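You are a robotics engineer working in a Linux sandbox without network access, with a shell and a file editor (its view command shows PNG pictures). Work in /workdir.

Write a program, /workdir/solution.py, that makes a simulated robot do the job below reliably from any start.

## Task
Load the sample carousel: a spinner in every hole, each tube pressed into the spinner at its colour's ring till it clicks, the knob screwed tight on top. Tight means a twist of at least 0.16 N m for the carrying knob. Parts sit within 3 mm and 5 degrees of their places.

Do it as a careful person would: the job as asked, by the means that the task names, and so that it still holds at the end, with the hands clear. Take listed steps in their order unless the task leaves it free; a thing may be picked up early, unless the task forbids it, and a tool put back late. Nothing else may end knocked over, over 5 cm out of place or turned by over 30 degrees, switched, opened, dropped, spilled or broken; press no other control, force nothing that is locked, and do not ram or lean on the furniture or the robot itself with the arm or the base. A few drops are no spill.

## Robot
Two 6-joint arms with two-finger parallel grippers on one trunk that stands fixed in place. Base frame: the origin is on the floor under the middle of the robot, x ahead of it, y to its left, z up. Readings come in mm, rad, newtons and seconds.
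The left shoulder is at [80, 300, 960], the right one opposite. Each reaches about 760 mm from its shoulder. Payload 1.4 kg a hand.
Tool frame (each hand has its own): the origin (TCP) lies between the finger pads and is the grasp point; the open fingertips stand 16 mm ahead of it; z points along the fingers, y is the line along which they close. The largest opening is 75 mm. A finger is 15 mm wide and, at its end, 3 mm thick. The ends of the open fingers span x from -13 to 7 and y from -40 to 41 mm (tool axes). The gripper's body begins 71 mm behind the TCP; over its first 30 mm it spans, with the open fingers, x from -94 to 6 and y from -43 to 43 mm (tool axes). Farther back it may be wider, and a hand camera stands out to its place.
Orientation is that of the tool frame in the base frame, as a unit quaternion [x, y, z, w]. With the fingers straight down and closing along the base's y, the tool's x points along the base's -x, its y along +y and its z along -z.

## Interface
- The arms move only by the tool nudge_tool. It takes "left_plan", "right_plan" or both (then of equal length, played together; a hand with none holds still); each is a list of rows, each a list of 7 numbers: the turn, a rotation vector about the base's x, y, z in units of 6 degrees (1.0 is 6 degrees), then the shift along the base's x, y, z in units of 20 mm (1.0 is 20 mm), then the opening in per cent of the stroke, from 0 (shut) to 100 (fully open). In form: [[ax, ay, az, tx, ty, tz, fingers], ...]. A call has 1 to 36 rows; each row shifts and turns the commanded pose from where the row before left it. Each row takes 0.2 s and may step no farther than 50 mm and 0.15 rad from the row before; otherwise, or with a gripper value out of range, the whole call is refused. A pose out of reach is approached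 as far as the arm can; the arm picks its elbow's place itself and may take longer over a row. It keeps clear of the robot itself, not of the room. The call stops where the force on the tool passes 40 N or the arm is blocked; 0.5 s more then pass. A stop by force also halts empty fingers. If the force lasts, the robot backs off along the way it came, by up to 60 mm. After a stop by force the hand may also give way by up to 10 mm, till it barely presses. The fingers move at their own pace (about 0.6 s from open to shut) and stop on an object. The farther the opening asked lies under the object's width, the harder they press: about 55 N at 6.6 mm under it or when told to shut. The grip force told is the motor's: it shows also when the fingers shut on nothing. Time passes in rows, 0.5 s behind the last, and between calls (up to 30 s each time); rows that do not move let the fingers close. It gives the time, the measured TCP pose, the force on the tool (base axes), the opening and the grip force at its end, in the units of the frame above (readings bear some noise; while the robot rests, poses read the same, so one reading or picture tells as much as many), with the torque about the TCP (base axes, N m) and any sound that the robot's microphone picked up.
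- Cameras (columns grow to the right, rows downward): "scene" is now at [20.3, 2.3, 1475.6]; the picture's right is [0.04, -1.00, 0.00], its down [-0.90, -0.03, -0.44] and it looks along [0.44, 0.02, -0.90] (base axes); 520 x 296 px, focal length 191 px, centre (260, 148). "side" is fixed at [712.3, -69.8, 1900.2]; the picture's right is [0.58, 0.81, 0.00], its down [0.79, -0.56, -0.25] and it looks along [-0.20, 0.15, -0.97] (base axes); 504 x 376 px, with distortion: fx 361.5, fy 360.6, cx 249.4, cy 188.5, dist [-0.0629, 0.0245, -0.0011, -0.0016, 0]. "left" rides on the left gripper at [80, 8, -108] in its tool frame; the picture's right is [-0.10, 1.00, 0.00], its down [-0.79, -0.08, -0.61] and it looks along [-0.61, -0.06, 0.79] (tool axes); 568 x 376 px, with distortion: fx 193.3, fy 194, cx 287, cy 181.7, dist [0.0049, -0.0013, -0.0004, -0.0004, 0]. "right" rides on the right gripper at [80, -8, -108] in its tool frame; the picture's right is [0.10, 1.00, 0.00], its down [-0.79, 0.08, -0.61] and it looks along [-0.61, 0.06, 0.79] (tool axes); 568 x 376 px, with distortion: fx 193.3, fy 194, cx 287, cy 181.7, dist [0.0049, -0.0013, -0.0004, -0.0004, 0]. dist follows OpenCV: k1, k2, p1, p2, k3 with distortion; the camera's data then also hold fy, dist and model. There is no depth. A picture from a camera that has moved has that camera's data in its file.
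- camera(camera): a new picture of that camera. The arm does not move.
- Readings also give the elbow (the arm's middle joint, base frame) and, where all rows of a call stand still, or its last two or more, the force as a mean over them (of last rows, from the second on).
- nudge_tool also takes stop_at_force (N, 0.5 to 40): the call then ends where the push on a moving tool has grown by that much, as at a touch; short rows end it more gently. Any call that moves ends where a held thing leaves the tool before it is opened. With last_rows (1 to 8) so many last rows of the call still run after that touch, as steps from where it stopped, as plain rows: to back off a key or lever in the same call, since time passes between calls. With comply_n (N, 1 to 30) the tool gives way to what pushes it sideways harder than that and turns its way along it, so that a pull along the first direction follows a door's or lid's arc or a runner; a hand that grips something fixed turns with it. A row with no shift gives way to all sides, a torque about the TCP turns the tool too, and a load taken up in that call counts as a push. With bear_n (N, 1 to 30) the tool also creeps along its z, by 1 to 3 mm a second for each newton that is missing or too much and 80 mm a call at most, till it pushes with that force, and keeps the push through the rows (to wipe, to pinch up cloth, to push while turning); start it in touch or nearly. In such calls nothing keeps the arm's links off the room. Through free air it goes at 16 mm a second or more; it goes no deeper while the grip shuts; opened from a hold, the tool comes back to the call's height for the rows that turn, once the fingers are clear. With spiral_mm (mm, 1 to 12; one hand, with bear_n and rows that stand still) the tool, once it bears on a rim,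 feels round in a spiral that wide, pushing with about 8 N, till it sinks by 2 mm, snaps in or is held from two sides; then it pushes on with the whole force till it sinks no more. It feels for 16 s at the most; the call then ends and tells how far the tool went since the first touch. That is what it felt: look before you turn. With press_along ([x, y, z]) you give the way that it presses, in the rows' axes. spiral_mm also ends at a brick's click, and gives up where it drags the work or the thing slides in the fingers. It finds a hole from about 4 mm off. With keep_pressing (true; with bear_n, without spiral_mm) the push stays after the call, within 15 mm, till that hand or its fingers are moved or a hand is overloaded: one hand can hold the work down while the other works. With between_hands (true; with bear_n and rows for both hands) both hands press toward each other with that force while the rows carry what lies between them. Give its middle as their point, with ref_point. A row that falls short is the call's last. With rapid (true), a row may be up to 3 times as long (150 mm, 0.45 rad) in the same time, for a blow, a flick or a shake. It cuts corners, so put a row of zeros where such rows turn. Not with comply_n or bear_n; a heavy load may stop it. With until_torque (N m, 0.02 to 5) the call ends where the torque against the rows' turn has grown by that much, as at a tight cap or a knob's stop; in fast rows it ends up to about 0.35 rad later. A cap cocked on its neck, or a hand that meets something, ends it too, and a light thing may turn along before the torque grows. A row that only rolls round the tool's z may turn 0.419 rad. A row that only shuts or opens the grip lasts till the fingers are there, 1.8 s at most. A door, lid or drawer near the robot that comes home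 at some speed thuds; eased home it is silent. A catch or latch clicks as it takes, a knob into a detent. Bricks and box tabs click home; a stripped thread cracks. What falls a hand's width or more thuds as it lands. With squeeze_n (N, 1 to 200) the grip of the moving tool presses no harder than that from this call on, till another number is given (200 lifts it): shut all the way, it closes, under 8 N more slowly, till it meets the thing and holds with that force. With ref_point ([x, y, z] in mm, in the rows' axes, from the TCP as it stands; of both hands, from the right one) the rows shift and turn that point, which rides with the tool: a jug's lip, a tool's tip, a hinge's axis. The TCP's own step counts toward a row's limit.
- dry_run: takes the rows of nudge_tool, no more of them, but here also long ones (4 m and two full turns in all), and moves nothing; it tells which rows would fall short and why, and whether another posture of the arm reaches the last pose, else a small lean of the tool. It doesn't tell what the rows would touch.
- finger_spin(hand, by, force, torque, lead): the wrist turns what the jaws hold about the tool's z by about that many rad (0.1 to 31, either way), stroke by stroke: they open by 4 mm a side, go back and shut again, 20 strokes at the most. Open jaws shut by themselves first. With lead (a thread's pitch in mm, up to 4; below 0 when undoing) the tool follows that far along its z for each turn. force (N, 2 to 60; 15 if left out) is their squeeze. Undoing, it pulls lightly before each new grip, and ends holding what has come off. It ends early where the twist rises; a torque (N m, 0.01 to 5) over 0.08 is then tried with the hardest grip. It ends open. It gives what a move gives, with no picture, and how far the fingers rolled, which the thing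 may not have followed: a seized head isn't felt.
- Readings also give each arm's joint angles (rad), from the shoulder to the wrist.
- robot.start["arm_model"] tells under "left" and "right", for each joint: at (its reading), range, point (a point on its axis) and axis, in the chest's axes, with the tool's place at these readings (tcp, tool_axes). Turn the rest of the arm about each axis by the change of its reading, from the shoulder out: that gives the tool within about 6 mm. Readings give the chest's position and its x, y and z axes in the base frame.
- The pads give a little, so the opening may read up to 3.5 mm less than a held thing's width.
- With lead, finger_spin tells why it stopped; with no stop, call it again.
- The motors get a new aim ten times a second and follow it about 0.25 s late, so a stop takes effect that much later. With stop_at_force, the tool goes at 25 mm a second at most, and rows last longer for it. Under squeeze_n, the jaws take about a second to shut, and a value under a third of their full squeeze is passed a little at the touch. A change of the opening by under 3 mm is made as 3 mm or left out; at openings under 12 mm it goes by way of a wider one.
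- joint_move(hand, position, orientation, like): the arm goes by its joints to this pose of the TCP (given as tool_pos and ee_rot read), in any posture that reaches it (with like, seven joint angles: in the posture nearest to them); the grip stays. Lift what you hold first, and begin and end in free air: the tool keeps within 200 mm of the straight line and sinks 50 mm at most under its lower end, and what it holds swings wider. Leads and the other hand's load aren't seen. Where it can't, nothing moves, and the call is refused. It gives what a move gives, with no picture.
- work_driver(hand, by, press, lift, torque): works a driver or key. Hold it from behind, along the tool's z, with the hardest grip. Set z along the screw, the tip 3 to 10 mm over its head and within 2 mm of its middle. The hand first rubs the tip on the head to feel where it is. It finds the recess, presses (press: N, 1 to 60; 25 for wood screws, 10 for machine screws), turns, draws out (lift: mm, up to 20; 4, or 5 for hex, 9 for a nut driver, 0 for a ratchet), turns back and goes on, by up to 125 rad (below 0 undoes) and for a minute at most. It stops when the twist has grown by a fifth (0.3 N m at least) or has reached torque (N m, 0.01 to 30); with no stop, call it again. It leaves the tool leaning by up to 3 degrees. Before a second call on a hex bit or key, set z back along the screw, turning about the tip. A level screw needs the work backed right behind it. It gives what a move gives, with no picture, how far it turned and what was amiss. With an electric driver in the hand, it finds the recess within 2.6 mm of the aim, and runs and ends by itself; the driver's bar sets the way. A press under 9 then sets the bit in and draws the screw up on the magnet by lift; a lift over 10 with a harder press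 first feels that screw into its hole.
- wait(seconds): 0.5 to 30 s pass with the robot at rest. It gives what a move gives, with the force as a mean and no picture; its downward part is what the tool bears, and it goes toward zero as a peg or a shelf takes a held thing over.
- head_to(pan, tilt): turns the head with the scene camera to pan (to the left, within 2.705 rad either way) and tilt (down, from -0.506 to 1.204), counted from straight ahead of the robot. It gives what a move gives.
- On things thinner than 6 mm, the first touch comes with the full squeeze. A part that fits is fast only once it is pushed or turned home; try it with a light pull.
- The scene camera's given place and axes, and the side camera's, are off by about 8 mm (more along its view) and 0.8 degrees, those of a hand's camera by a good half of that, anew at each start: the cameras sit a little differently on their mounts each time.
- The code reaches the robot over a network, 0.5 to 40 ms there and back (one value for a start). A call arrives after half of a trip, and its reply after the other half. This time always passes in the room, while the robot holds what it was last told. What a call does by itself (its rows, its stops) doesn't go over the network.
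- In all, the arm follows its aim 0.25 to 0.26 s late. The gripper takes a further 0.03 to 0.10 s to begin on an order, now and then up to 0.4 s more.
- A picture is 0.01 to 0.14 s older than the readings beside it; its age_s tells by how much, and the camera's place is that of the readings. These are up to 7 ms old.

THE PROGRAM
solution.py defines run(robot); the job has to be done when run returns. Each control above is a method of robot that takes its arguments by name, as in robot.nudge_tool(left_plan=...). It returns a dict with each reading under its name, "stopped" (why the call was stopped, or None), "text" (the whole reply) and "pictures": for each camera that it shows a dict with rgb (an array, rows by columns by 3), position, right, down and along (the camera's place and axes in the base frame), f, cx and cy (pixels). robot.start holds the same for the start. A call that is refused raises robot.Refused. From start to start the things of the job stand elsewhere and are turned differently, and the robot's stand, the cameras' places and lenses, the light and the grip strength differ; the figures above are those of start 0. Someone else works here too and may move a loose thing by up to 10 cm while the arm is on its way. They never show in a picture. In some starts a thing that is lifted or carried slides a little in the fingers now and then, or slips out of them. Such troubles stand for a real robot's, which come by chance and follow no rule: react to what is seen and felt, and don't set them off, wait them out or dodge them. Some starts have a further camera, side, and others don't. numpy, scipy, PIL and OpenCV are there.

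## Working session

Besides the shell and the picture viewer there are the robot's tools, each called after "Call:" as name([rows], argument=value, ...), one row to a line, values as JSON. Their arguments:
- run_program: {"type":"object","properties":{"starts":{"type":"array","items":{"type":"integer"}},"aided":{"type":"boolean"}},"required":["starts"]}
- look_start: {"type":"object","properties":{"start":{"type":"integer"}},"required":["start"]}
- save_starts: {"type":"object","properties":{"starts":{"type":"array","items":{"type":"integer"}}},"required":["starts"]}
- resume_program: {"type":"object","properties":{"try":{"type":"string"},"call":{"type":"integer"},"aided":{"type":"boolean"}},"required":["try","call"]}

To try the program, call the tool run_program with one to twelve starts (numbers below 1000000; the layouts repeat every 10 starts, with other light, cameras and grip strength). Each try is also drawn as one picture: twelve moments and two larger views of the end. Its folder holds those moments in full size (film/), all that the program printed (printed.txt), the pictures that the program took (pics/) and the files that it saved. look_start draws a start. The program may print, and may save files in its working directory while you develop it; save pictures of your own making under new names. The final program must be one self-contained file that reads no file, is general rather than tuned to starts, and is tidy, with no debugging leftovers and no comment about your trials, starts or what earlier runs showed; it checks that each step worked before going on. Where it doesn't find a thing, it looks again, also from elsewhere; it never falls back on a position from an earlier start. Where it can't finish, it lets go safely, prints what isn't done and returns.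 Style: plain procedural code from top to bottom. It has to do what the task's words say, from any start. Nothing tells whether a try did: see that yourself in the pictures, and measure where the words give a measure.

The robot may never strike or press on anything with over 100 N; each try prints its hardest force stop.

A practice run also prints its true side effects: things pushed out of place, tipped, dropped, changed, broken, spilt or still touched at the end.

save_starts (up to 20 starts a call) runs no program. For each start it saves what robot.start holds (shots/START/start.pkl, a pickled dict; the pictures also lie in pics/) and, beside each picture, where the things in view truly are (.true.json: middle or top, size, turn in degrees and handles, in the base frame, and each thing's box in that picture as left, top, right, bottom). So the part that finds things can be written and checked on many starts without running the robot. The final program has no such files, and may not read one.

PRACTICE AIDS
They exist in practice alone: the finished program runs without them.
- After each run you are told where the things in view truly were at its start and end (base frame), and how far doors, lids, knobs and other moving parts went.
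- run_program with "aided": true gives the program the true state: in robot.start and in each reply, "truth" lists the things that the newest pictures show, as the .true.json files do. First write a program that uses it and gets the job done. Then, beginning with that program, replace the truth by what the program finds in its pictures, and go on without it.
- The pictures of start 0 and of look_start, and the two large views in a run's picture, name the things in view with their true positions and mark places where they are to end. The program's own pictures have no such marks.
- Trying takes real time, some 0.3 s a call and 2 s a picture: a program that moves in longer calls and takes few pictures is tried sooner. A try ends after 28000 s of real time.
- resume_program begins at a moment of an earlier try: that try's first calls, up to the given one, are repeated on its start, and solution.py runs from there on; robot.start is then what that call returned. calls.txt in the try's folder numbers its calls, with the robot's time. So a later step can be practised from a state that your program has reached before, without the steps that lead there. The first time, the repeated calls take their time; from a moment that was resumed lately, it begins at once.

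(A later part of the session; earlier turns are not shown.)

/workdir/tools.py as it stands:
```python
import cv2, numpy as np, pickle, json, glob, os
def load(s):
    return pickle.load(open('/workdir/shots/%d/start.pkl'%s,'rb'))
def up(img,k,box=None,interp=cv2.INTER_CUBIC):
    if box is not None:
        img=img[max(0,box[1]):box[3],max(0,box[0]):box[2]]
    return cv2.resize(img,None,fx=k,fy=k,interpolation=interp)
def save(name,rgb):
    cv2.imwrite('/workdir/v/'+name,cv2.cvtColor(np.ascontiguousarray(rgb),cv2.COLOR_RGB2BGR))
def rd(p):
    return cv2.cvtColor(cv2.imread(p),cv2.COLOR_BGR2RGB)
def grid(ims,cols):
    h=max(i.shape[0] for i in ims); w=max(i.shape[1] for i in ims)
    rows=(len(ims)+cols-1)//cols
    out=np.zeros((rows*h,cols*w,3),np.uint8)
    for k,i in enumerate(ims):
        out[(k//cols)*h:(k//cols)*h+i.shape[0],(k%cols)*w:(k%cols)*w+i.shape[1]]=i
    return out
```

View /workdir/v/a.png

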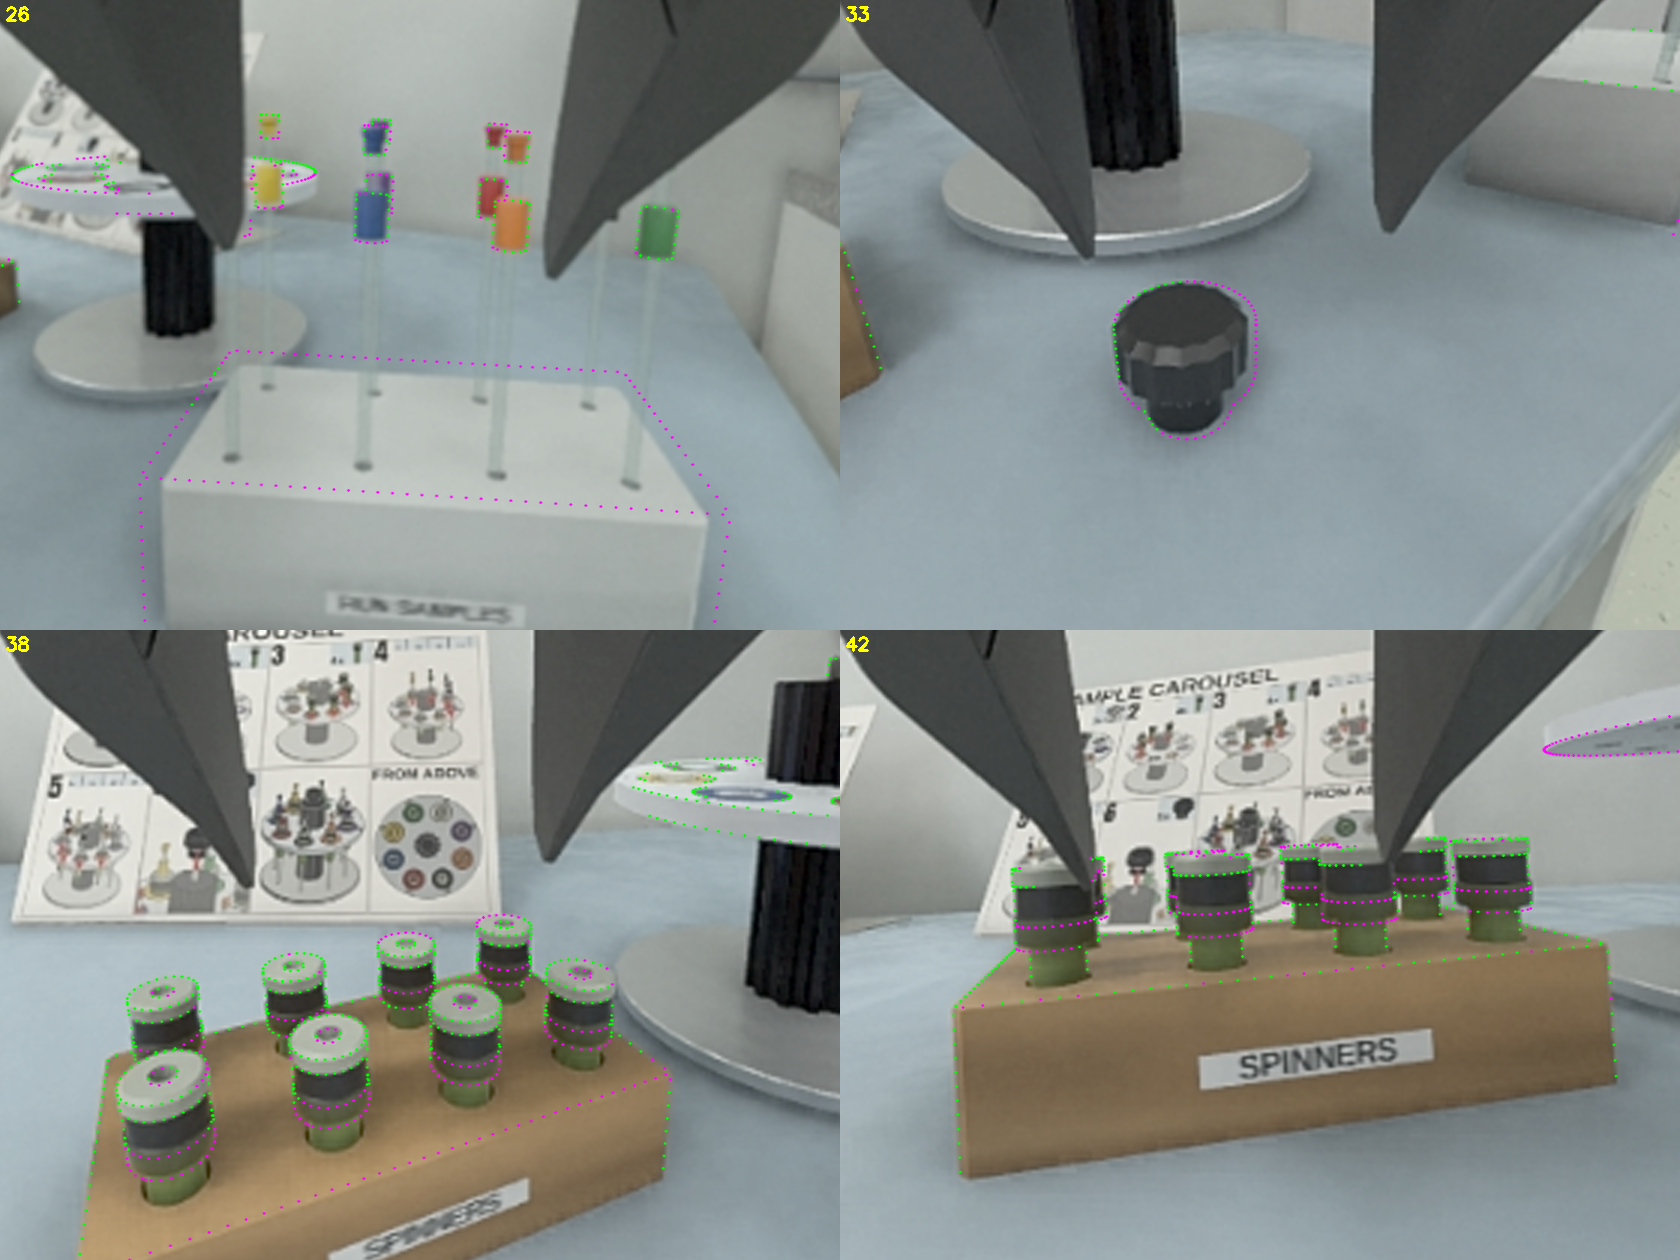

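```bash
cd /workdir; ls; wc -l src/*.py
```

```text
an1.py
an2.py
an3.py
an4.py
ba0.py
ba1.pkl
ba1.py
dev.py
e1.py
e2.py
e3.py
e4.py
explore_lib.py
kin.py
pics
runs
shots
solution.py
src
start0
t1.py
tools.py
v
vis0.py
  141 src/p1_base.py
  136 src/p2_model.py
  328 src/p3_vision.py
  605 total
```

```bash
cd /workdir; cat src/p1_base.py src/p2_model.py
```

```text
"""Load the sample carousel: spinners, then tubes, then the carrying knob.

The parts' shapes are known; their places, the arms' reading errors and the hand cameras'
mounts are estimated together by fitting the shapes' edges to the pictures. Lengths are in
mm and angles in rad.
"""
from types import SimpleNamespace

import cv2
import numpy as np
from scipy.optimize import linear_sum_assignment
from scipy.spatial import ConvexHull

DEG = np.pi / 180
UP = np.array([0.0, 0.0, 1.0])
HANDS = ("left", "right")
JOINTS = [0, 1, 3, 4, 5, 6]

# ---------------------------------------------------------------- shapes

BENCH_Z = 740.0
PLATE_Z, POST_Z, STUD_Z = 136.0, 188.0, 198.0
HOLE_CIRCLE = 72.0
SPINNER_LEN, STEM_LEN = 74.0, 50.0
TUBE_LEN, COLLAR_FOOT, COLLAR_TOP = 181.0, 140.0, 156.0
KNOB_LEN = 30.0
RACK_FLOOR = 6.0

BENCH, WALL, GRIPPER = (135, 160, 178), (175, 178, 172), (48, 48, 48)
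PLATE, BLACK = (195, 200, 208), (12, 12, 14)
COLOURS = {"red": (170, 40, 38), "blue": (42, 75, 150), "yellow": (215, 180, 50),
           "green": (55, 120, 58), "white": (215, 215, 210), "purple": (100, 55, 135),
           "orange": (215, 110, 45), "black": (42, 42, 42)}
HOLES = [HOLE_CIRCLE * np.array([np.cos(k * np.pi / 4), -np.sin(k * np.pi / 4)]) for k in range(8)]
SLOTS = [np.array([x, y]) for y in (-26.5, 26.5) for x in (-75.0, -25.0, 25.0, 75.0)]


def cylinder(z0, z1, radius, side, top=None, at=(0, 0), trust=1.0):
    """An upright cylinder; trust is the weight of its edges in a fit."""
    return np.array([*at, z0, z1, radius, *side, *(top or side), trust], float)


CYLINDERS = {
    "carousel": [cylinder(0, 6, 100, (125, 135, 140), (140, 142, 140), trust=0),
                 cylinder(6, POST_Z, 26, BLACK, trust=0),
                 cylinder(POST_Z, STUD_Z, 4, (150, 150, 145), trust=0.5),
                 cylinder(PLATE_Z - 12, PLATE_Z, 104, (175, 180, 190), PLATE)]
    + [cylinder(PLATE_Z, PLATE_Z + 0.02, 20, c, at=h) for c, h in zip(COLOURS.values(), HOLES)]
    + [cylinder(PLATE_Z, PLATE_Z + 0.04, 12, (160, 165, 170), at=h, trust=0) for h in HOLES],
    "spinner rack": [cylinder(45, 45.02, 9.5, (60, 42, 22), at=p, trust=0) for p in SLOTS],
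    "tube rack": [cylinder(65, 65.02, 3.2, (120, 125, 122), at=p, trust=0) for p in SLOTS],
    "spinner": [cylinder(0, STEM_LEN, 8.5, (62, 82, 35)),
                cylinder(STEM_LEN, 57, 12.5, (50, 58, 36)),
                cylinder(57, 69, 12.2, (30, 30, 32)),
                cylinder(69, SPINNER_LEN, 12.5, (135, 142, 128), (152, 158, 145)),
                cylinder(SPINNER_LEN, SPINNER_LEN + 0.02, 4, (95, 100, 92))],
    "knob": [cylinder(0, 14, 12, (25, 25, 27)), cylinder(14, KNOB_LEN, 19, (28, 28, 30))],
}
for name, colour in COLOURS.items():
    CYLINDERS[name + " tube"] = [cylinder(COLLAR_FOOT, COLLAR_TOP, 6, colour),
                                 cylinder(171, TUBE_LEN, 4, colour)]
GLASS_RADIUS = 2.5

# Half length, half width, height, side colour and top colour of each rack's block.
BLOCKS = {"spinner rack": (100, 50, 45, (98, 68, 36), (128, 90, 48)),
          "tube rack": (100, 50, 65, (160, 162, 157), (192, 195, 188))}

# A finger's corners: tool x, distance outside its pad, tool z.
FINGER = np.array([(x, t * side, z) for x, t, z in (
    (7, 2, 16), (-3, 2, 16), (7, 19, -46), (7, 21, -62), (-90, 19, -48), (-90, 21, -62))
    for side in (0, 1)], float)
FINGER_OUTLINE = [((-3, 0, 16), (-48, 0, -26), (0, -1, 0)),
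                  ((7, 2, 16), (7, 5, -8), (0, 1, 0)),
                  ((7, 5, -8), (7, 19, -46), (0, 1, 0))]


# ---------------------------------------------------------------- geometry

def turn(vector):
    return cv2.Rodrigues(np.asarray(vector, float))[0]


def turn_vector(matrix):
    return cv2.Rodrigues(np.ascontiguousarray(matrix))[0].ravel()


def nearest_rotation(matrix):
    u, _, v = np.linalg.svd(np.asarray(matrix, float))
    return u @ v


def unit(vector):
    return vector / (np.linalg.norm(vector, axis=-1, keepdims=True) + 1e-12)


def bearing(vector):
    return np.arctan2(vector[1], vector[0])


def level(azimuth):
    return np.array([np.cos(azimuth), np.sin(azimuth), 0.0])


def tool_axes(azimuth, tilt):
    """Fingers tilted from straight down toward azimuth, closing along a level line."""
    return turn(azimuth * UP) @ turn([0, -tilt, 0]) @ np.diag([-1.0, 1.0, -1.0])


def spins(axes, point):
    """Twists (columns) of unit turns about axes (rows) through a point or points."""
    return np.hstack([axes, np.cross(point, axes)]).T


def shifts(axes):
    return np.hstack([np.zeros_like(axes), axes]).T


# ---------------------------------------------------------------- arms

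def read_arm(start, hand):
    model = start["arm_model"][hand]
    chest = np.array(start["chest axes"], float).T
    origin = np.array(start["chest position"], float)
    limits = np.array(model["range"], float)[JOINTS]
    return SimpleNamespace(
        home=np.array(model["at"], float)[JOINTS], low=limits[:, 0], high=limits[:, 1],
        points=np.array(model["point"], float)[JOINTS] @ chest.T + origin,
        axes=unit(np.array(model["axis"], float)[JOINTS] @ chest.T),
        tcp=chest @ model["tcp"] + origin,
        frame=nearest_rotation(chest @ np.array(model["tool_axes"], float).T))


def forward(arm, q):
    """The TCP, the tool's axes, and each joint's axis and point at joint angles q."""
    rot, shift = np.eye(3), np.zeros(3)
    axes, points = np.empty((6, 3)), np.empty((6, 3))
    for j in range(6):
        axes[j], points[j] = rot @ arm.axes[j], rot @ arm.points[j] + shift
        rot = rot @ turn(arm.axes[j] * (q[j] - arm.home[j]))
        shift = points[j] - rot @ arm.points[j]
    return rot @ arm.tcp + shift, rot @ arm.frame, axes, points


# ---------------------------------------------------------------- the estimate

# One arm's unknowns, with their prior spread.
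ARM_PRIOR = {"base": [4, 4, 4], "zero": np.array([1, 1, 1, 1.5, 1.5, 2.5]) * DEG,
             "sag": np.array([0.5, 0.5, 0.5]) * DEG, "play": np.full(6, 0.1 * DEG),
             "wander": np.array([0.07, 0.1, 0.1, 0.15, 0.15, 0.25]) * DEG,
             "tip": [2, 2, 2], "mount turn": np.full(3, 0.5 * DEG), "mount shift": [4, 4, 5],
             "zoom": [0.015]}
STANDS = ("carousel", "spinner rack", "tube rack")
SPINNERS = [f"spinner {k + 1}" for k in range(8)]
TUBES = [name + " tube" for name in COLOURS]
PARTS = SPINNERS + TUBES + ["knob"]
STRAIGHT_ELBOW = 0.24


def new_state(robot):
    start = robot.start
    s = SimpleNamespace(robot=robot, now=start, arms={}, index={}, found=set(), parts={})
    prior = {(hand, key): spread for hand in HANDS for key, spread in ARM_PRIOR.items()}
    prior["bench"] = [10]
    prior.update({name: [1, 1, 0.01] for name in STANDS})
    prior.update({name: [1, 1, 1, 0.01, 0.01] for name in PARTS})
    spreads = []
    for key, spread in prior.items():
        s.index[key] = np.arange(len(spread)) + len(spreads)
        spreads += list(spread)
    s.x, s.cov = np.zeros(len(spreads)), np.diag(np.square(spreads))
    s.x[s.index["bench"]] = BENCH_Z
    for hand in HANDS:
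        arm = s.arms[hand] = read_arm(start, hand)
        arm.q = np.array(start[hand + "_joint angles"], float)[JOINTS]
        arm.aim, arm.way, arm.opening, arm.order = arm.q.copy(), np.zeros(6), start[hand + "_opening"], 75.0
        tcp, rot = forward(arm, arm.q)[:2]
        picture = start["pictures"][hand]
        arm.eye = rot.T @ (picture["position"] - tcp)
        arm.eye_axes = rot.T @ nearest_rotation([picture[k] for k in ("right", "down", "along")]).T
    return s


def reset(s, key, values, spreads):
    """Forget what was known of some unknowns and give them a new mean and spread."""
    i = s.index[key]
    s.x[i] = values
    s.cov[i, :] = s.cov[:, i] = 0
    s.cov[i, i] = np.square(spreads)


def loosen(s, key, spreads):
    i = s.index[key]
    s.cov[i, i] += np.square(spreads)


def take_readings(s, reply):
    """Keep a reply's readings; the error of a joint that has moved is less well known."""
    s.now = reply
    for hand, arm in s.arms.items():
        q = np.array(reply[hand + "_joint angles"], float)[JOINTS]
        step = q - arm.q
        arm.q, arm.opening = q, reply[hand + "_opening"]
        arm.way = np.clip(arm.way + step / (0.15 * DEG), -1, 1)
        keep = np.exp(-np.abs(step) / (12 * DEG) - np.abs(step).max() / (40 * DEG) - 0.04 * (step != 0))
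        i = s.index[hand, "wander"]
        s.x[i] *= keep
        s.cov[i, :] *= keep[:, None]
        s.cov[:, i] *= keep
        s.cov[i, i] += (1 - keep ** 2) * ARM_PRIOR["wander"] ** 2


def levers(tcp, axes, points):
    """How far the hand's weight hangs out from the shoulder, the elbow and the wrist."""
    return -np.cross(axes[1:4], tcp - points[1:4])[:, 2] / [400, 400, 200]


def true_tool(s, hand, q=None, way=None):
    """Where the tool truly is at joint readings q: TCP, axes, joint axes, joint points, levers."""
    arm = s.arms[hand]
    q = arm.q if q is None else q
    x = lambda key: s.x[s.index[hand, key]]
    tcp, _, axes, points = forward(arm, q)
    lever = levers(tcp, axes, points)
    true = q + x("zero") + x("wander") - x("play") * (arm.way if way is None else way)
    true[1:4] += x("sag") * lever
    tcp, rot, axes, points = forward(arm, true)
    return tcp + rot @ x("tip") + x("base"), rot, axes, points + x("base"), lever


def pose(s, name, known=None):
    """A body's origin, its axes, and its twist per unit of each unknown."""
    if known is not None and name in known:
        return known[name]
    twist = np.zeros((6, len(s.x)))
    if name in HANDS:
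        origin, rot, axes, points, lever = true_tool(s, name)
        joints = spins(axes, points)
        for key, columns in (("base", shifts(np.eye(3))), ("zero", joints), ("wander", joints),
                             ("play", -joints * s.arms[name].way), ("sag", joints[:, 1:4] * lever),
                             ("tip", shifts(rot.T))):
            twist[:, s.index[name, key]] = columns
    elif name == "bench":
        origin, rot = UP * s.x[s.index["bench"]], np.eye(3)
        twist[5, s.index["bench"]] = 1
    elif name in STANDS:
        x, y, yaw = s.x[s.index[name]]
        origin, rot = np.array([x, y, s.x[s.index["bench"][0]]]), turn(yaw * UP)
        twist[5, s.index["bench"]] = 1
        twist[:, s.index[name]] = np.hstack([shifts(np.eye(3)[:2]), spins(UP[None], origin)])
    else:
        part, x = s.parts[name], s.x[s.index[name]]
        origin, rot, twist = pose(s, part.on, known)
        seat = rot @ part.axes
        pivot = origin + rot @ part.at + seat @ x[:3]
        rot = turn(seat[:, :2] @ x[3:]) @ seat
        origin = pivot - part.pivot * rot[:, 2]
        twist = twist.copy()
        twist[:, s.index[name]] = np.hstack([shifts(seat.T), spins(seat.T[:2], pivot)])
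    if known is not None:
        known[name] = origin, rot, twist
    return origin, rot, twist


def seat_part(s, name, on, at, spreads, pivot=0.0, axes=np.eye(3), slot=None):
    """Say that a part rests on a body, with the point `pivot` up its axis at `at` there."""
    s.parts[name] = SimpleNamespace(on=on, at=np.array(at, float), axes=axes, pivot=pivot, slot=slot)
    reset(s, name, 0, spreads)
    s.found.add(name)


def point_on(s, name, height=0.0, at=(0, 0)):
    origin, rot, _ = pose(s, name)
    return origin + rot @ [*at, height]


def kind_of(name):
    return "spinner" if name in SPINNERS else name
```

```bash
cd /workdir; cat src/p3_vision.py; cat dev.py; cat t1.py
```

```text
# ---------------------------------------------------------------- cameras

def lens_of(picture):
    return SimpleNamespace(
        at=np.array(picture["position"], float),
        axes=nearest_rotation([picture[k] for k in ("right", "down", "along")]).T,
        focal=np.array([picture["f"], picture.get("fy", picture["f"])], float),
        centre=np.array([picture["cx"], picture["cy"]], float),
        dist=np.array(picture.get("dist", np.zeros(5)), float),
        size=np.array(picture["rgb"].shape[1::-1]))


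def hand_lens(s, hand, picture, known=None):
    """A hand's camera where it truly is, with its twist per unit of each unknown."""
    arm, lens = s.arms[hand], lens_of(picture)
    x = lambda key: s.x[s.index[hand, key]]
    tcp, rot, twist = pose(s, hand, known)
    seat = rot @ arm.eye_axes
    lens.at = tcp + rot @ arm.eye + seat @ x("mount shift")
    lens.axes = seat @ turn(x("mount turn"))
    lens.focal *= 1 + x("zoom")
    lens.twist = twist.copy()
    lens.twist[:, s.index[hand, "mount shift"]] = shifts(seat.T)
    lens.twist[:, s.index[hand, "mount turn"]] = spins(seat.T, lens.at)
    return lens


def project(lens, points):
    c = (points - lens.at) @ lens.axes
    depth = np.maximum(c[..., 2], 1.0)
    x, y = c[..., 0] / depth, c[..., 1] / depth
    k1, k2, p1, p2 = lens.dist[:4]
    x, y = np.clip(x, -2.5, 2.5), np.clip(y, -2.5, 2.5)
    r = x * x + y * y
    grow = 1 + k1 * r + k2 * r * r
    bent = np.stack([x * grow + 2 * p1 * x * y + p2 * (r + 2 * x * x),
                     y * grow + p1 * (r + 2 * y * y) + 2 * p2 * x * y], -1)
    return np.where(c[..., 2:] > 1, bent * lens.focal + lens.centre, -999.0)


def in_picture(lens, pixels, margin=3):
    return ((pixels >= margin) & (pixels <= lens.size - 1 - margin)).all(-1)


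def sample(image, pixels):
    """The image at a 2-D array of pixel positions."""
    return cv2.remap(image, pixels.astype(np.float32), None, cv2.INTER_LINEAR,
                     borderMode=cv2.BORDER_REPLICATE)


# ---------------------------------------------------------------- drawing the estimate

def box_corners(low, high):
    return np.array([(x, y, z) for x in (low[0], high[0]) for y in (low[1], high[1])
                     for z in (low[2], high[2])], float)


def faces_of(corners):
    return np.unique(ConvexHull(corners).equations.round(4), axis=0)


FINGER_FACES = faces_of(FINGER) - [0, 0, 0, 1.0]
PALM_FACES = [faces_of(box_corners((-94, -45, -90), (7, 45, -55))),
              faces_of(box_corners((-76, -31, -250), (-12, 31, -90)))]


def moved_faces(faces, origin, rot):
    normals = faces[:, :3] @ rot.T
    return np.column_stack([normals, faces[:, 3] - normals @ origin])


def draw_scene(s, known):
    """Everything that has been found, as cylinders and convex solids in the base frame."""
    rows, owners, solids = [], [], []
    for name in sorted(s.found):
        origin, rot, _ = pose(s, name, known)
        shape = np.array(CYLINDERS[kind_of(name)])
        rows.append(np.column_stack([origin + shape[:, :3] @ rot.T, np.tile(rot[:, 2], (len(shape), 1)),
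                                     shape[:, 3] - shape[:, 2], shape[:, 4:]]))
        owners += [name] * len(shape)
        if name in BLOCKS:
            length, width, height, side, top = BLOCKS[name]
            faces = np.column_stack([np.vstack([np.eye(3), -np.eye(3)]),
                                     [-length, -width, -height, -length, -width, 0]])
            solids.append((moved_faces(faces, origin, rot), side, top))
    for hand in HANDS:
        origin, rot, _ = pose(s, hand, known)
        for sign in (1, -1):
            pad = origin + rot[:, 1] * sign * s.arms[hand].opening / 2
            solids.append((moved_faces(FINGER_FACES, pad, rot * [1, sign, 1]), GRIPPER, GRIPPER))
        solids += [(moved_faces(faces, origin, rot), GRIPPER, GRIPPER) for faces in PALM_FACES]
    rows = np.vstack(rows) if rows else np.zeros((0, 15))
    return SimpleNamespace(foot=rows[:, :3], axis=rows[:, 3:6], length=rows[:, 6], radius=rows[:, 7],
                           side=rows[:, 8:11], top=rows[:, 11:14], trust=rows[:, 14],
                           owners=np.array(owners), solids=solids)


def cast(scene, eye, targets):
    """Distance to, and colour of, the first thing on each ray from the eye toward a target."""
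    rays = unit(targets - eye)
    depth = np.full(len(rays), np.inf)
    colour = np.where(rays[:, 2:] < -0.2, BENCH, WALL).astype(float)
    with np.errstate(divide="ignore", invalid="ignore"):
        if len(scene.foot):
            middle = scene.foot + scene.axis * scene.length[:, None] / 2 - eye
            bound = (middle ** 2).sum(1) - scene.radius ** 2 - scene.length ** 2 / 4
            ray, k = np.nonzero(rays @ middle.T >= np.sqrt(np.maximum(bound, 0)) - 1e9 * (bound < 0))
            off = eye - scene.foot
            height = (off * scene.axis).sum(1)
            across = off - height[:, None] * scene.axis
            along = (rays[ray] * scene.axis[k]).sum(1)
            a, b = 1 - along ** 2, (rays[ray] * across[k]).sum(1)
            root = np.sqrt(b * b - a * ((across ** 2).sum(1) - scene.radius ** 2)[k])
            low, high = -height[k] / along, (scene.length - height)[k] / along
            wall, cap = (-b - root) / a, np.minimum(low, high)
            enter = np.maximum(wall, cap)
            hit = np.nonzero((enter > 0) & (enter <= np.minimum((root - b) / a, np.maximum(low, high))))[0]
            hit = hit[np.argsort(-enter[hit])]
            depth[ray[hit]] = enter[hit]
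            colour[ray[hit]] = np.where((cap > wall)[hit, None], scene.top[k[hit]], scene.side[k[hit]])
        for faces, side, top in scene.solids:
            slope = rays @ faces[:, :3].T
            reach = -(faces[:, :3] @ eye + faces[:, 3]) / slope
            entries = np.where(slope < 0, reach, -np.inf)
            enter = entries.max(1)
            hit = (enter > 0) & (enter < np.where(slope > 0, reach, np.inf).min(1)) & (enter < depth)
            depth[hit] = enter[hit]
            colour[hit] = np.where(faces[entries[hit].argmax(1), 2:3] > 0.9, top, side)
    return depth, colour


def line_points(lens, a, b, spacing):
    count = int(np.linalg.norm(b - a) * lens.focal[0] / np.linalg.norm((a + b) / 2 - lens.at) / spacing)
    count = min(max(count, 2), 40)
    return a + (b - a) * ((np.arange(count) + 0.5) / count)[:, None], np.tile(unit(b - a), (count, 1))


def outline(s, scene, lens, names, known, spacing=2.5):
    """Points on the bodies' visible edges, each with the colour step expected across it."""
    pieces = []
    for k in np.nonzero(np.isin(scene.owners, names) & (scene.trust > 0))[0]:
        foot, axis, length, radius = scene.foot[k], scene.axis[k], scene.length[k], scene.radius[k]
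        off = lens.at - foot
        toward = off - (off @ axis) * axis
        distance = np.linalg.norm(toward)
        toward, beside = toward / distance, np.cross(axis, toward / distance)
        count = int(np.clip(2 * np.pi * radius * lens.focal[0] / np.linalg.norm(off) / spacing, 8, 120))
        angle = (np.arange(count)[:, None] + 0.5) * 2 * np.pi / count
        ring = foot + radius * (np.cos(angle) * toward + np.sin(angle) * beside)
        tangents = np.cos(angle) * beside - np.sin(angle) * toward
        lines = [(ring + length * axis, tangents)]
        if length > 1:
            lines.append((ring, tangents))
            near = min(radius / distance, 1)
            for sign in (1, -1):
                a = foot + radius * (near * toward + sign * np.sqrt(1 - near ** 2) * beside)
                lines.append(line_points(lens, a, a + length * axis, spacing))
        pieces += [(*line, scene.owners[k], scene.trust[k]) for line in lines]
    for name in set(names) & set(BLOCKS):
        origin, rot, _ = pose(s, name, known)
        length, width, height = BLOCKS[name][:3]
        corners = origin + box_corners((-length, -width, 0), (length, width, height)) @ rot.T
        pieces += [(*line_points(lens, corners[a], corners[b], 1.5 * spacing), name, 1.0)
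                   for a, b in ((0, 1), (2, 3), (4, 5), (6, 7), (1, 3), (5, 7), (1, 5), (3, 7))]
    if not pieces:
        return None
    points, tangents = (np.vstack([piece[k] for piece in pieces]) for k in (0, 1))
    owners, trust = (np.concatenate([[piece[k]] * len(piece[0]) for piece in pieces]) for k in (2, 3))
    keep = in_picture(lens, project(lens, points))
    points, tangents, owners, trust = points[keep], tangents[keep], owners[keep], trust[keep]
    distance = np.linalg.norm(points - lens.at, axis=1)
    across = unit(np.cross(points - lens.at, tangents))
    pixel = across * (distance / lens.focal[0])[:, None]
    steps = np.array([-1.2, -0.1, 0, 0.1, 1.2])[:, None, None]
    depth, colour = cast(scene, lens.at, (points + steps * pixel).reshape(-1, 3))
    depth, colour = depth.reshape(5, -1), colour.reshape(5, -1, 3)
    contrast = colour[3] - colour[1]
    size = np.linalg.norm(contrast, axis=1)
    veiled = ((colour == GRIPPER).all(2) & (depth < distance)).any(0)
    keep = ((depth[2] > distance - 0.7) & ~veiled & (size > 25)
            & (((colour[4] - colour[0]) * contrast).sum(1) > 0.5 * size ** 2))
    return SimpleNamespace(points=points[keep], across=across[keep], tangents=tangents[keep],
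                           contrast=contrast[keep], owners=owners[keep], trust=trust[keep])


def finger_outline(s, hand, lens, known):
    origin, rot, _ = pose(s, hand, known)
    points, tangents, across = [], [], []
    for sign in (1, -1):
        frame = rot * [1, sign, 1]
        pad = origin + frame[:, 1] * s.arms[hand].opening / 2
        for a, b, out in FINGER_OUTLINE:
            p, t = line_points(lens, pad + frame @ a, pad + frame @ b, 2.0)
            side = unit(np.cross(p - lens.at, t))
            points.append(p)
            tangents.append(t)
            across.append(side * np.sign(side @ frame @ out)[:, None])
    points = np.vstack(points)
    return SimpleNamespace(points=points, across=np.vstack(across), tangents=np.vstack(tangents),
                           contrast=np.full(points.shape, 55.0), owners=np.array([hand] * len(points)),
                           trust=np.ones(len(points)))


def joined(*groups):
    groups = [vars(g) for g in groups if g is not None and len(g.points)]
    if groups:
        return SimpleNamespace(**{key: np.concatenate([g[key] for g in groups]) for key in groups[0]})


# ---------------------------------------------------------------- fitting edges

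def linearise(lens, edges):
    """Add each edge point's pixel, its normal there, and its shift per unit twist and zoom."""
    p = edges.points
    edges.pixels = project(lens, p)
    slope = np.stack([project(lens, p + 0.01 * e) - edges.pixels for e in np.eye(3)], -1) / 0.01
    along = unit(np.einsum("nij,nj->ni", slope, edges.tangents))
    normal = np.column_stack([-along[:, 1], along[:, 0]])
    edges.normals = normal * np.sign(np.einsum("ni,nij,nj->n", normal, slope, edges.across))[:, None]
    pull = np.einsum("ni,nij->nj", edges.normals, slope)
    edges.rows = np.column_stack([np.cross(p, pull), pull,
                                  ((edges.pixels - lens.centre) * edges.normals).sum(1)])


def best_shift(image, edges, chosen, reach):
    """The shift of the picture, within reach pixels, that lays the chosen edges on it best."""
    chosen = chosen[::max(1, len(chosen) // 150)]
    stride = 1 if reach < 8 else 1.5
    steps = np.arange(-reach, reach + 0.1, stride)
    grid = np.stack(np.meshgrid(steps, steps), -1).reshape(-1, 2)
    at, normals = edges.pixels[chosen] + grid[:, None], edges.normals[chosen]
    contrast = edges.contrast[chosen]
    step = ((sample(image, at + 1.2 * normals) - sample(image, at - 1.2 * normals)) * contrast).sum(2)
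    score = np.clip(step / (contrast ** 2).sum(1), -0.2, 0.5).mean(1)
    return grid[np.argmax(score * (1 - 0.15 * (grid ** 2).sum(1) / reach ** 2))]


def find_edges(image, edges, guess, reach):
    """How far along its normal each edge truly lies, and how clearly it shows (0 to 1)."""
    steps = np.arange(-reach - 0.75, reach + 0.76, 0.5)
    at = edges.pixels[:, None] + (guess[:, None] + steps)[..., None] * edges.normals[:, None]
    profile = np.einsum("nkc,nc->nk", sample(image, at), unit(edges.contrast))
    slope, steps = (profile[:, 3:] - profile[:, :-3]) / 1.5, steps[:-3] + 0.75
    best = np.argmax(slope * (1 - 0.4 * (steps / reach) ** 2), 1)
    row, k = np.arange(len(best)), np.clip(best, 1, len(steps) - 2)
    before, peak, after = slope[row, k - 1], slope[row, k], slope[row, k + 1]
    fine = np.clip((before - after) / np.minimum(before - 2 * peak + after, -1e-6), -2, 2) / 4
    clear = (k == best) & (peak > 3) & (peak > 0.06 * np.linalg.norm(edges.contrast, axis=1))
    return guess + steps[k] + fine, clear * np.minimum(peak / 20, 1)


EDGE_NOISE = 1.0


def body_maps(s, hand, lens, names, known):
    """For each body, its twist against the camera, and the zoom, per unit of each unknown."""
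    zoom = np.zeros(len(s.x))
    zoom[s.index[hand, "zoom"]] = 1
    return {name: np.vstack([pose(s, name, known)[2] - lens.twist, zoom]) for name in names}


def solve_edges(s, mean, firmness, maps, edges, offsets, weights, scales):
    """Move the estimate so that the edges meet their measured offsets, ignoring strays."""
    groups = {name: np.nonzero(edges.owners == name)[0] for name in maps}
    rest, step = offsets - edges.guess, np.zeros(len(s.x))
    for scale in scales:
        weight = weights / (1 + (rest / scale) ** 2) ** 2 / EDGE_NOISE ** 2
        information, pull = firmness.copy(), firmness @ (mean - s.x)
        for name, i in groups.items():
            weighted = edges.rows[i].T * weight[i]
            information += maps[name].T @ (weighted @ edges.rows[i]) @ maps[name]
            pull += maps[name].T @ (weighted @ offsets[i])
        step = np.linalg.solve(information, pull)
        for name, i in groups.items():
            rest[i] = offsets[i] - edges.rows[i] @ (maps[name] @ step)
    s.x = s.x + step
    return information, rest


def root_of(s, name):
    """The stand or hand that carries a body; a loose part is its own root."""
    while name in s.parts and s.parts[name].on != "bench":
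        name = s.parts[name].on
    return name


def fit_picture(s, hand, picture, names):
    """Refine the estimate by one hand picture.

    Returns, for each body, the share of its expected edges that were found, and their number.
    """
    image = cv2.GaussianBlur(picture["rgb"].astype(np.float32), (0, 0), 0.6)
    mean, firmness = s.x.copy(), np.linalg.inv(s.cov)
    information, cov, result = firmness, s.cov, {}
    for stage, reach in enumerate((3.0, 3.0, 2.0, 1.5)):
        known = {}
        lens = hand_lens(s, hand, picture, known)
        edges = joined(outline(s, draw_scene(s, known), lens, names, known),
                       finger_outline(s, hand, lens, known) if hand in names else None)
        if edges is None:
            break
        linearise(lens, edges)
        maps = body_maps(s, hand, lens, sorted(set(edges.owners)), known)
        edges.guess = np.zeros(len(edges.points))
        if stage < 2:
            doubt = np.zeros(len(edges.points))
            for name, m in maps.items():
                rows = edges.rows[edges.owners == name]
                doubt[edges.owners == name] = np.sqrt(((rows @ (m @ cov @ m.T)) * rows).sum(1))
            groups = {name: root_of(s, name) if stage == 0 else name for name in maps}
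            groups = np.array([groups[name] for name in edges.owners])
            for group in set(groups):
                i = np.nonzero(groups == group)[0]
                wide = min(3.5 * np.percentile(doubt[i], 80), 24)
                if wide > 2.5 and len(i) >= 12:
                    edges.guess[i] = edges.normals[i] @ best_shift(image, edges, i, np.ceil(wide))
        offsets, clear = find_edges(image, edges, edges.guess, reach)
        information, rest = solve_edges(s, mean, firmness, maps, edges, offsets, clear * edges.trust,
                                        reach * np.array([1, 0.6, 0.45]))
        cov = np.linalg.inv(information)
        matched = (clear > 0) & (np.abs(rest) < 0.8)
        result = {name: (matched[edges.owners == name].mean(), int((edges.owners == name).sum()))
                  for name in maps}
    s.cov = (cov + cov.T) / 2
    s.shown = (edges, rest, matched) if result else None  #DEV
    return result
import sys,types,pickle,time,copy
from tools import *
np.set_printoptions(precision=2,suppress=True,linewidth=200)
def loadsrc():
    m=types.ModuleType('sol');src=''.join(open(f).read() for f in sorted(glob.glob('/workdir/src/p*.py')))
    exec(compile(src,'sol','exec'),m.__dict__);return m
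def overlay(rgb,shown,k=3,box=None,gam=.7,text=''):
    im=up((255*(rgb/255.)**gam).astype('u1'),k).copy()
    if shown is not None:
        e,rest,ok=shown
        for u,o in zip(e.pixels,ok):
            cv2.circle(im,tuple(np.round((u*k+(k-1)/2)*16).astype(int)),12,(0,255,0) if o else (255,0,255),-1,cv2.LINE_AA,4)
    im=im[::-1,::-1]
    if box is not None: im=im[max(0,box[1])*k:box[3]*k,max(0,box[0])*k:box[2]*k]
    im=np.ascontiguousarray(im);cv2.putText(im,text,(5,20),0,0.6,(255,255,0),2)
    return im
from dev import *
M=loadsrc()
def setup(st):
    s=M.new_state(types.SimpleNamespace(start=st))
    M.reset(s,'bench',740,[.01])
    M.reset(s,'carousel',[583,21,np.radians(157.3)],[.3,.3,.01])
    M.reset(s,'spinner rack',[503.1,269.1,np.radians(16-90)],[.3,.3,.01])
    M.reset(s,'tube rack',[446,-216.6,np.radians(16.5-90)],[.3,.3,.01])
    s.found|=set(M.STANDS)
    for k,n in enumerate(M.SPINNERS): M.seat_part(s,n,'spinner rack',[*M.SLOTS[k],6],[.3,.3,.1,.005,.005])
    for k,n in enumerate('white blue orange green yellow purple red black'.split()): M.seat_part(s,n+' tube','tube rack',[*M.SLOTS[k],6],[.3,.3,.1,.015,.015])
    M.seat_part(s,'knob','bench',[428,62,0],[8,8,.1,.001,.001])
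    return s
if __name__=='__main__':
  L=pickle.load(open('runs/006_start0/log.pkl','rb'))
  s=setup(L[0][2]);ims={}
  for i,(n,kw,o) in enumerate(L):
    if 'left_tool_pos' in o: M.take_readings(s,o)
    for c,p in o.get('pictures',{}).items():
        if c not in M.HANDS or i<12: continue
        t=time.time();r=M.fit_picture(s,c,p,sorted(s.found))
        print(i,c,'%.2f'%(time.time()-t),{k:(round(float(v[0]),2),v[1]) for k,v in r.items() if k in M.STANDS+('knob','spinner 2','blue tube')})
        ims[i]=overlay(p['rgb'],s.shown,3,(150,130,430,340),text=str(i))
  for k in s.index:
    if type(k)==tuple: print(k,s.x[s.index[k]]/(M.DEG if k[1] in('zero','sag','play','wander','mount turn') else .01 if k[1]=='zoom' else 1))
  print(M.point_on(s,'knob'))
  save('a.png',grid([ims[i] for i in (26,33,38,42)],2))
```

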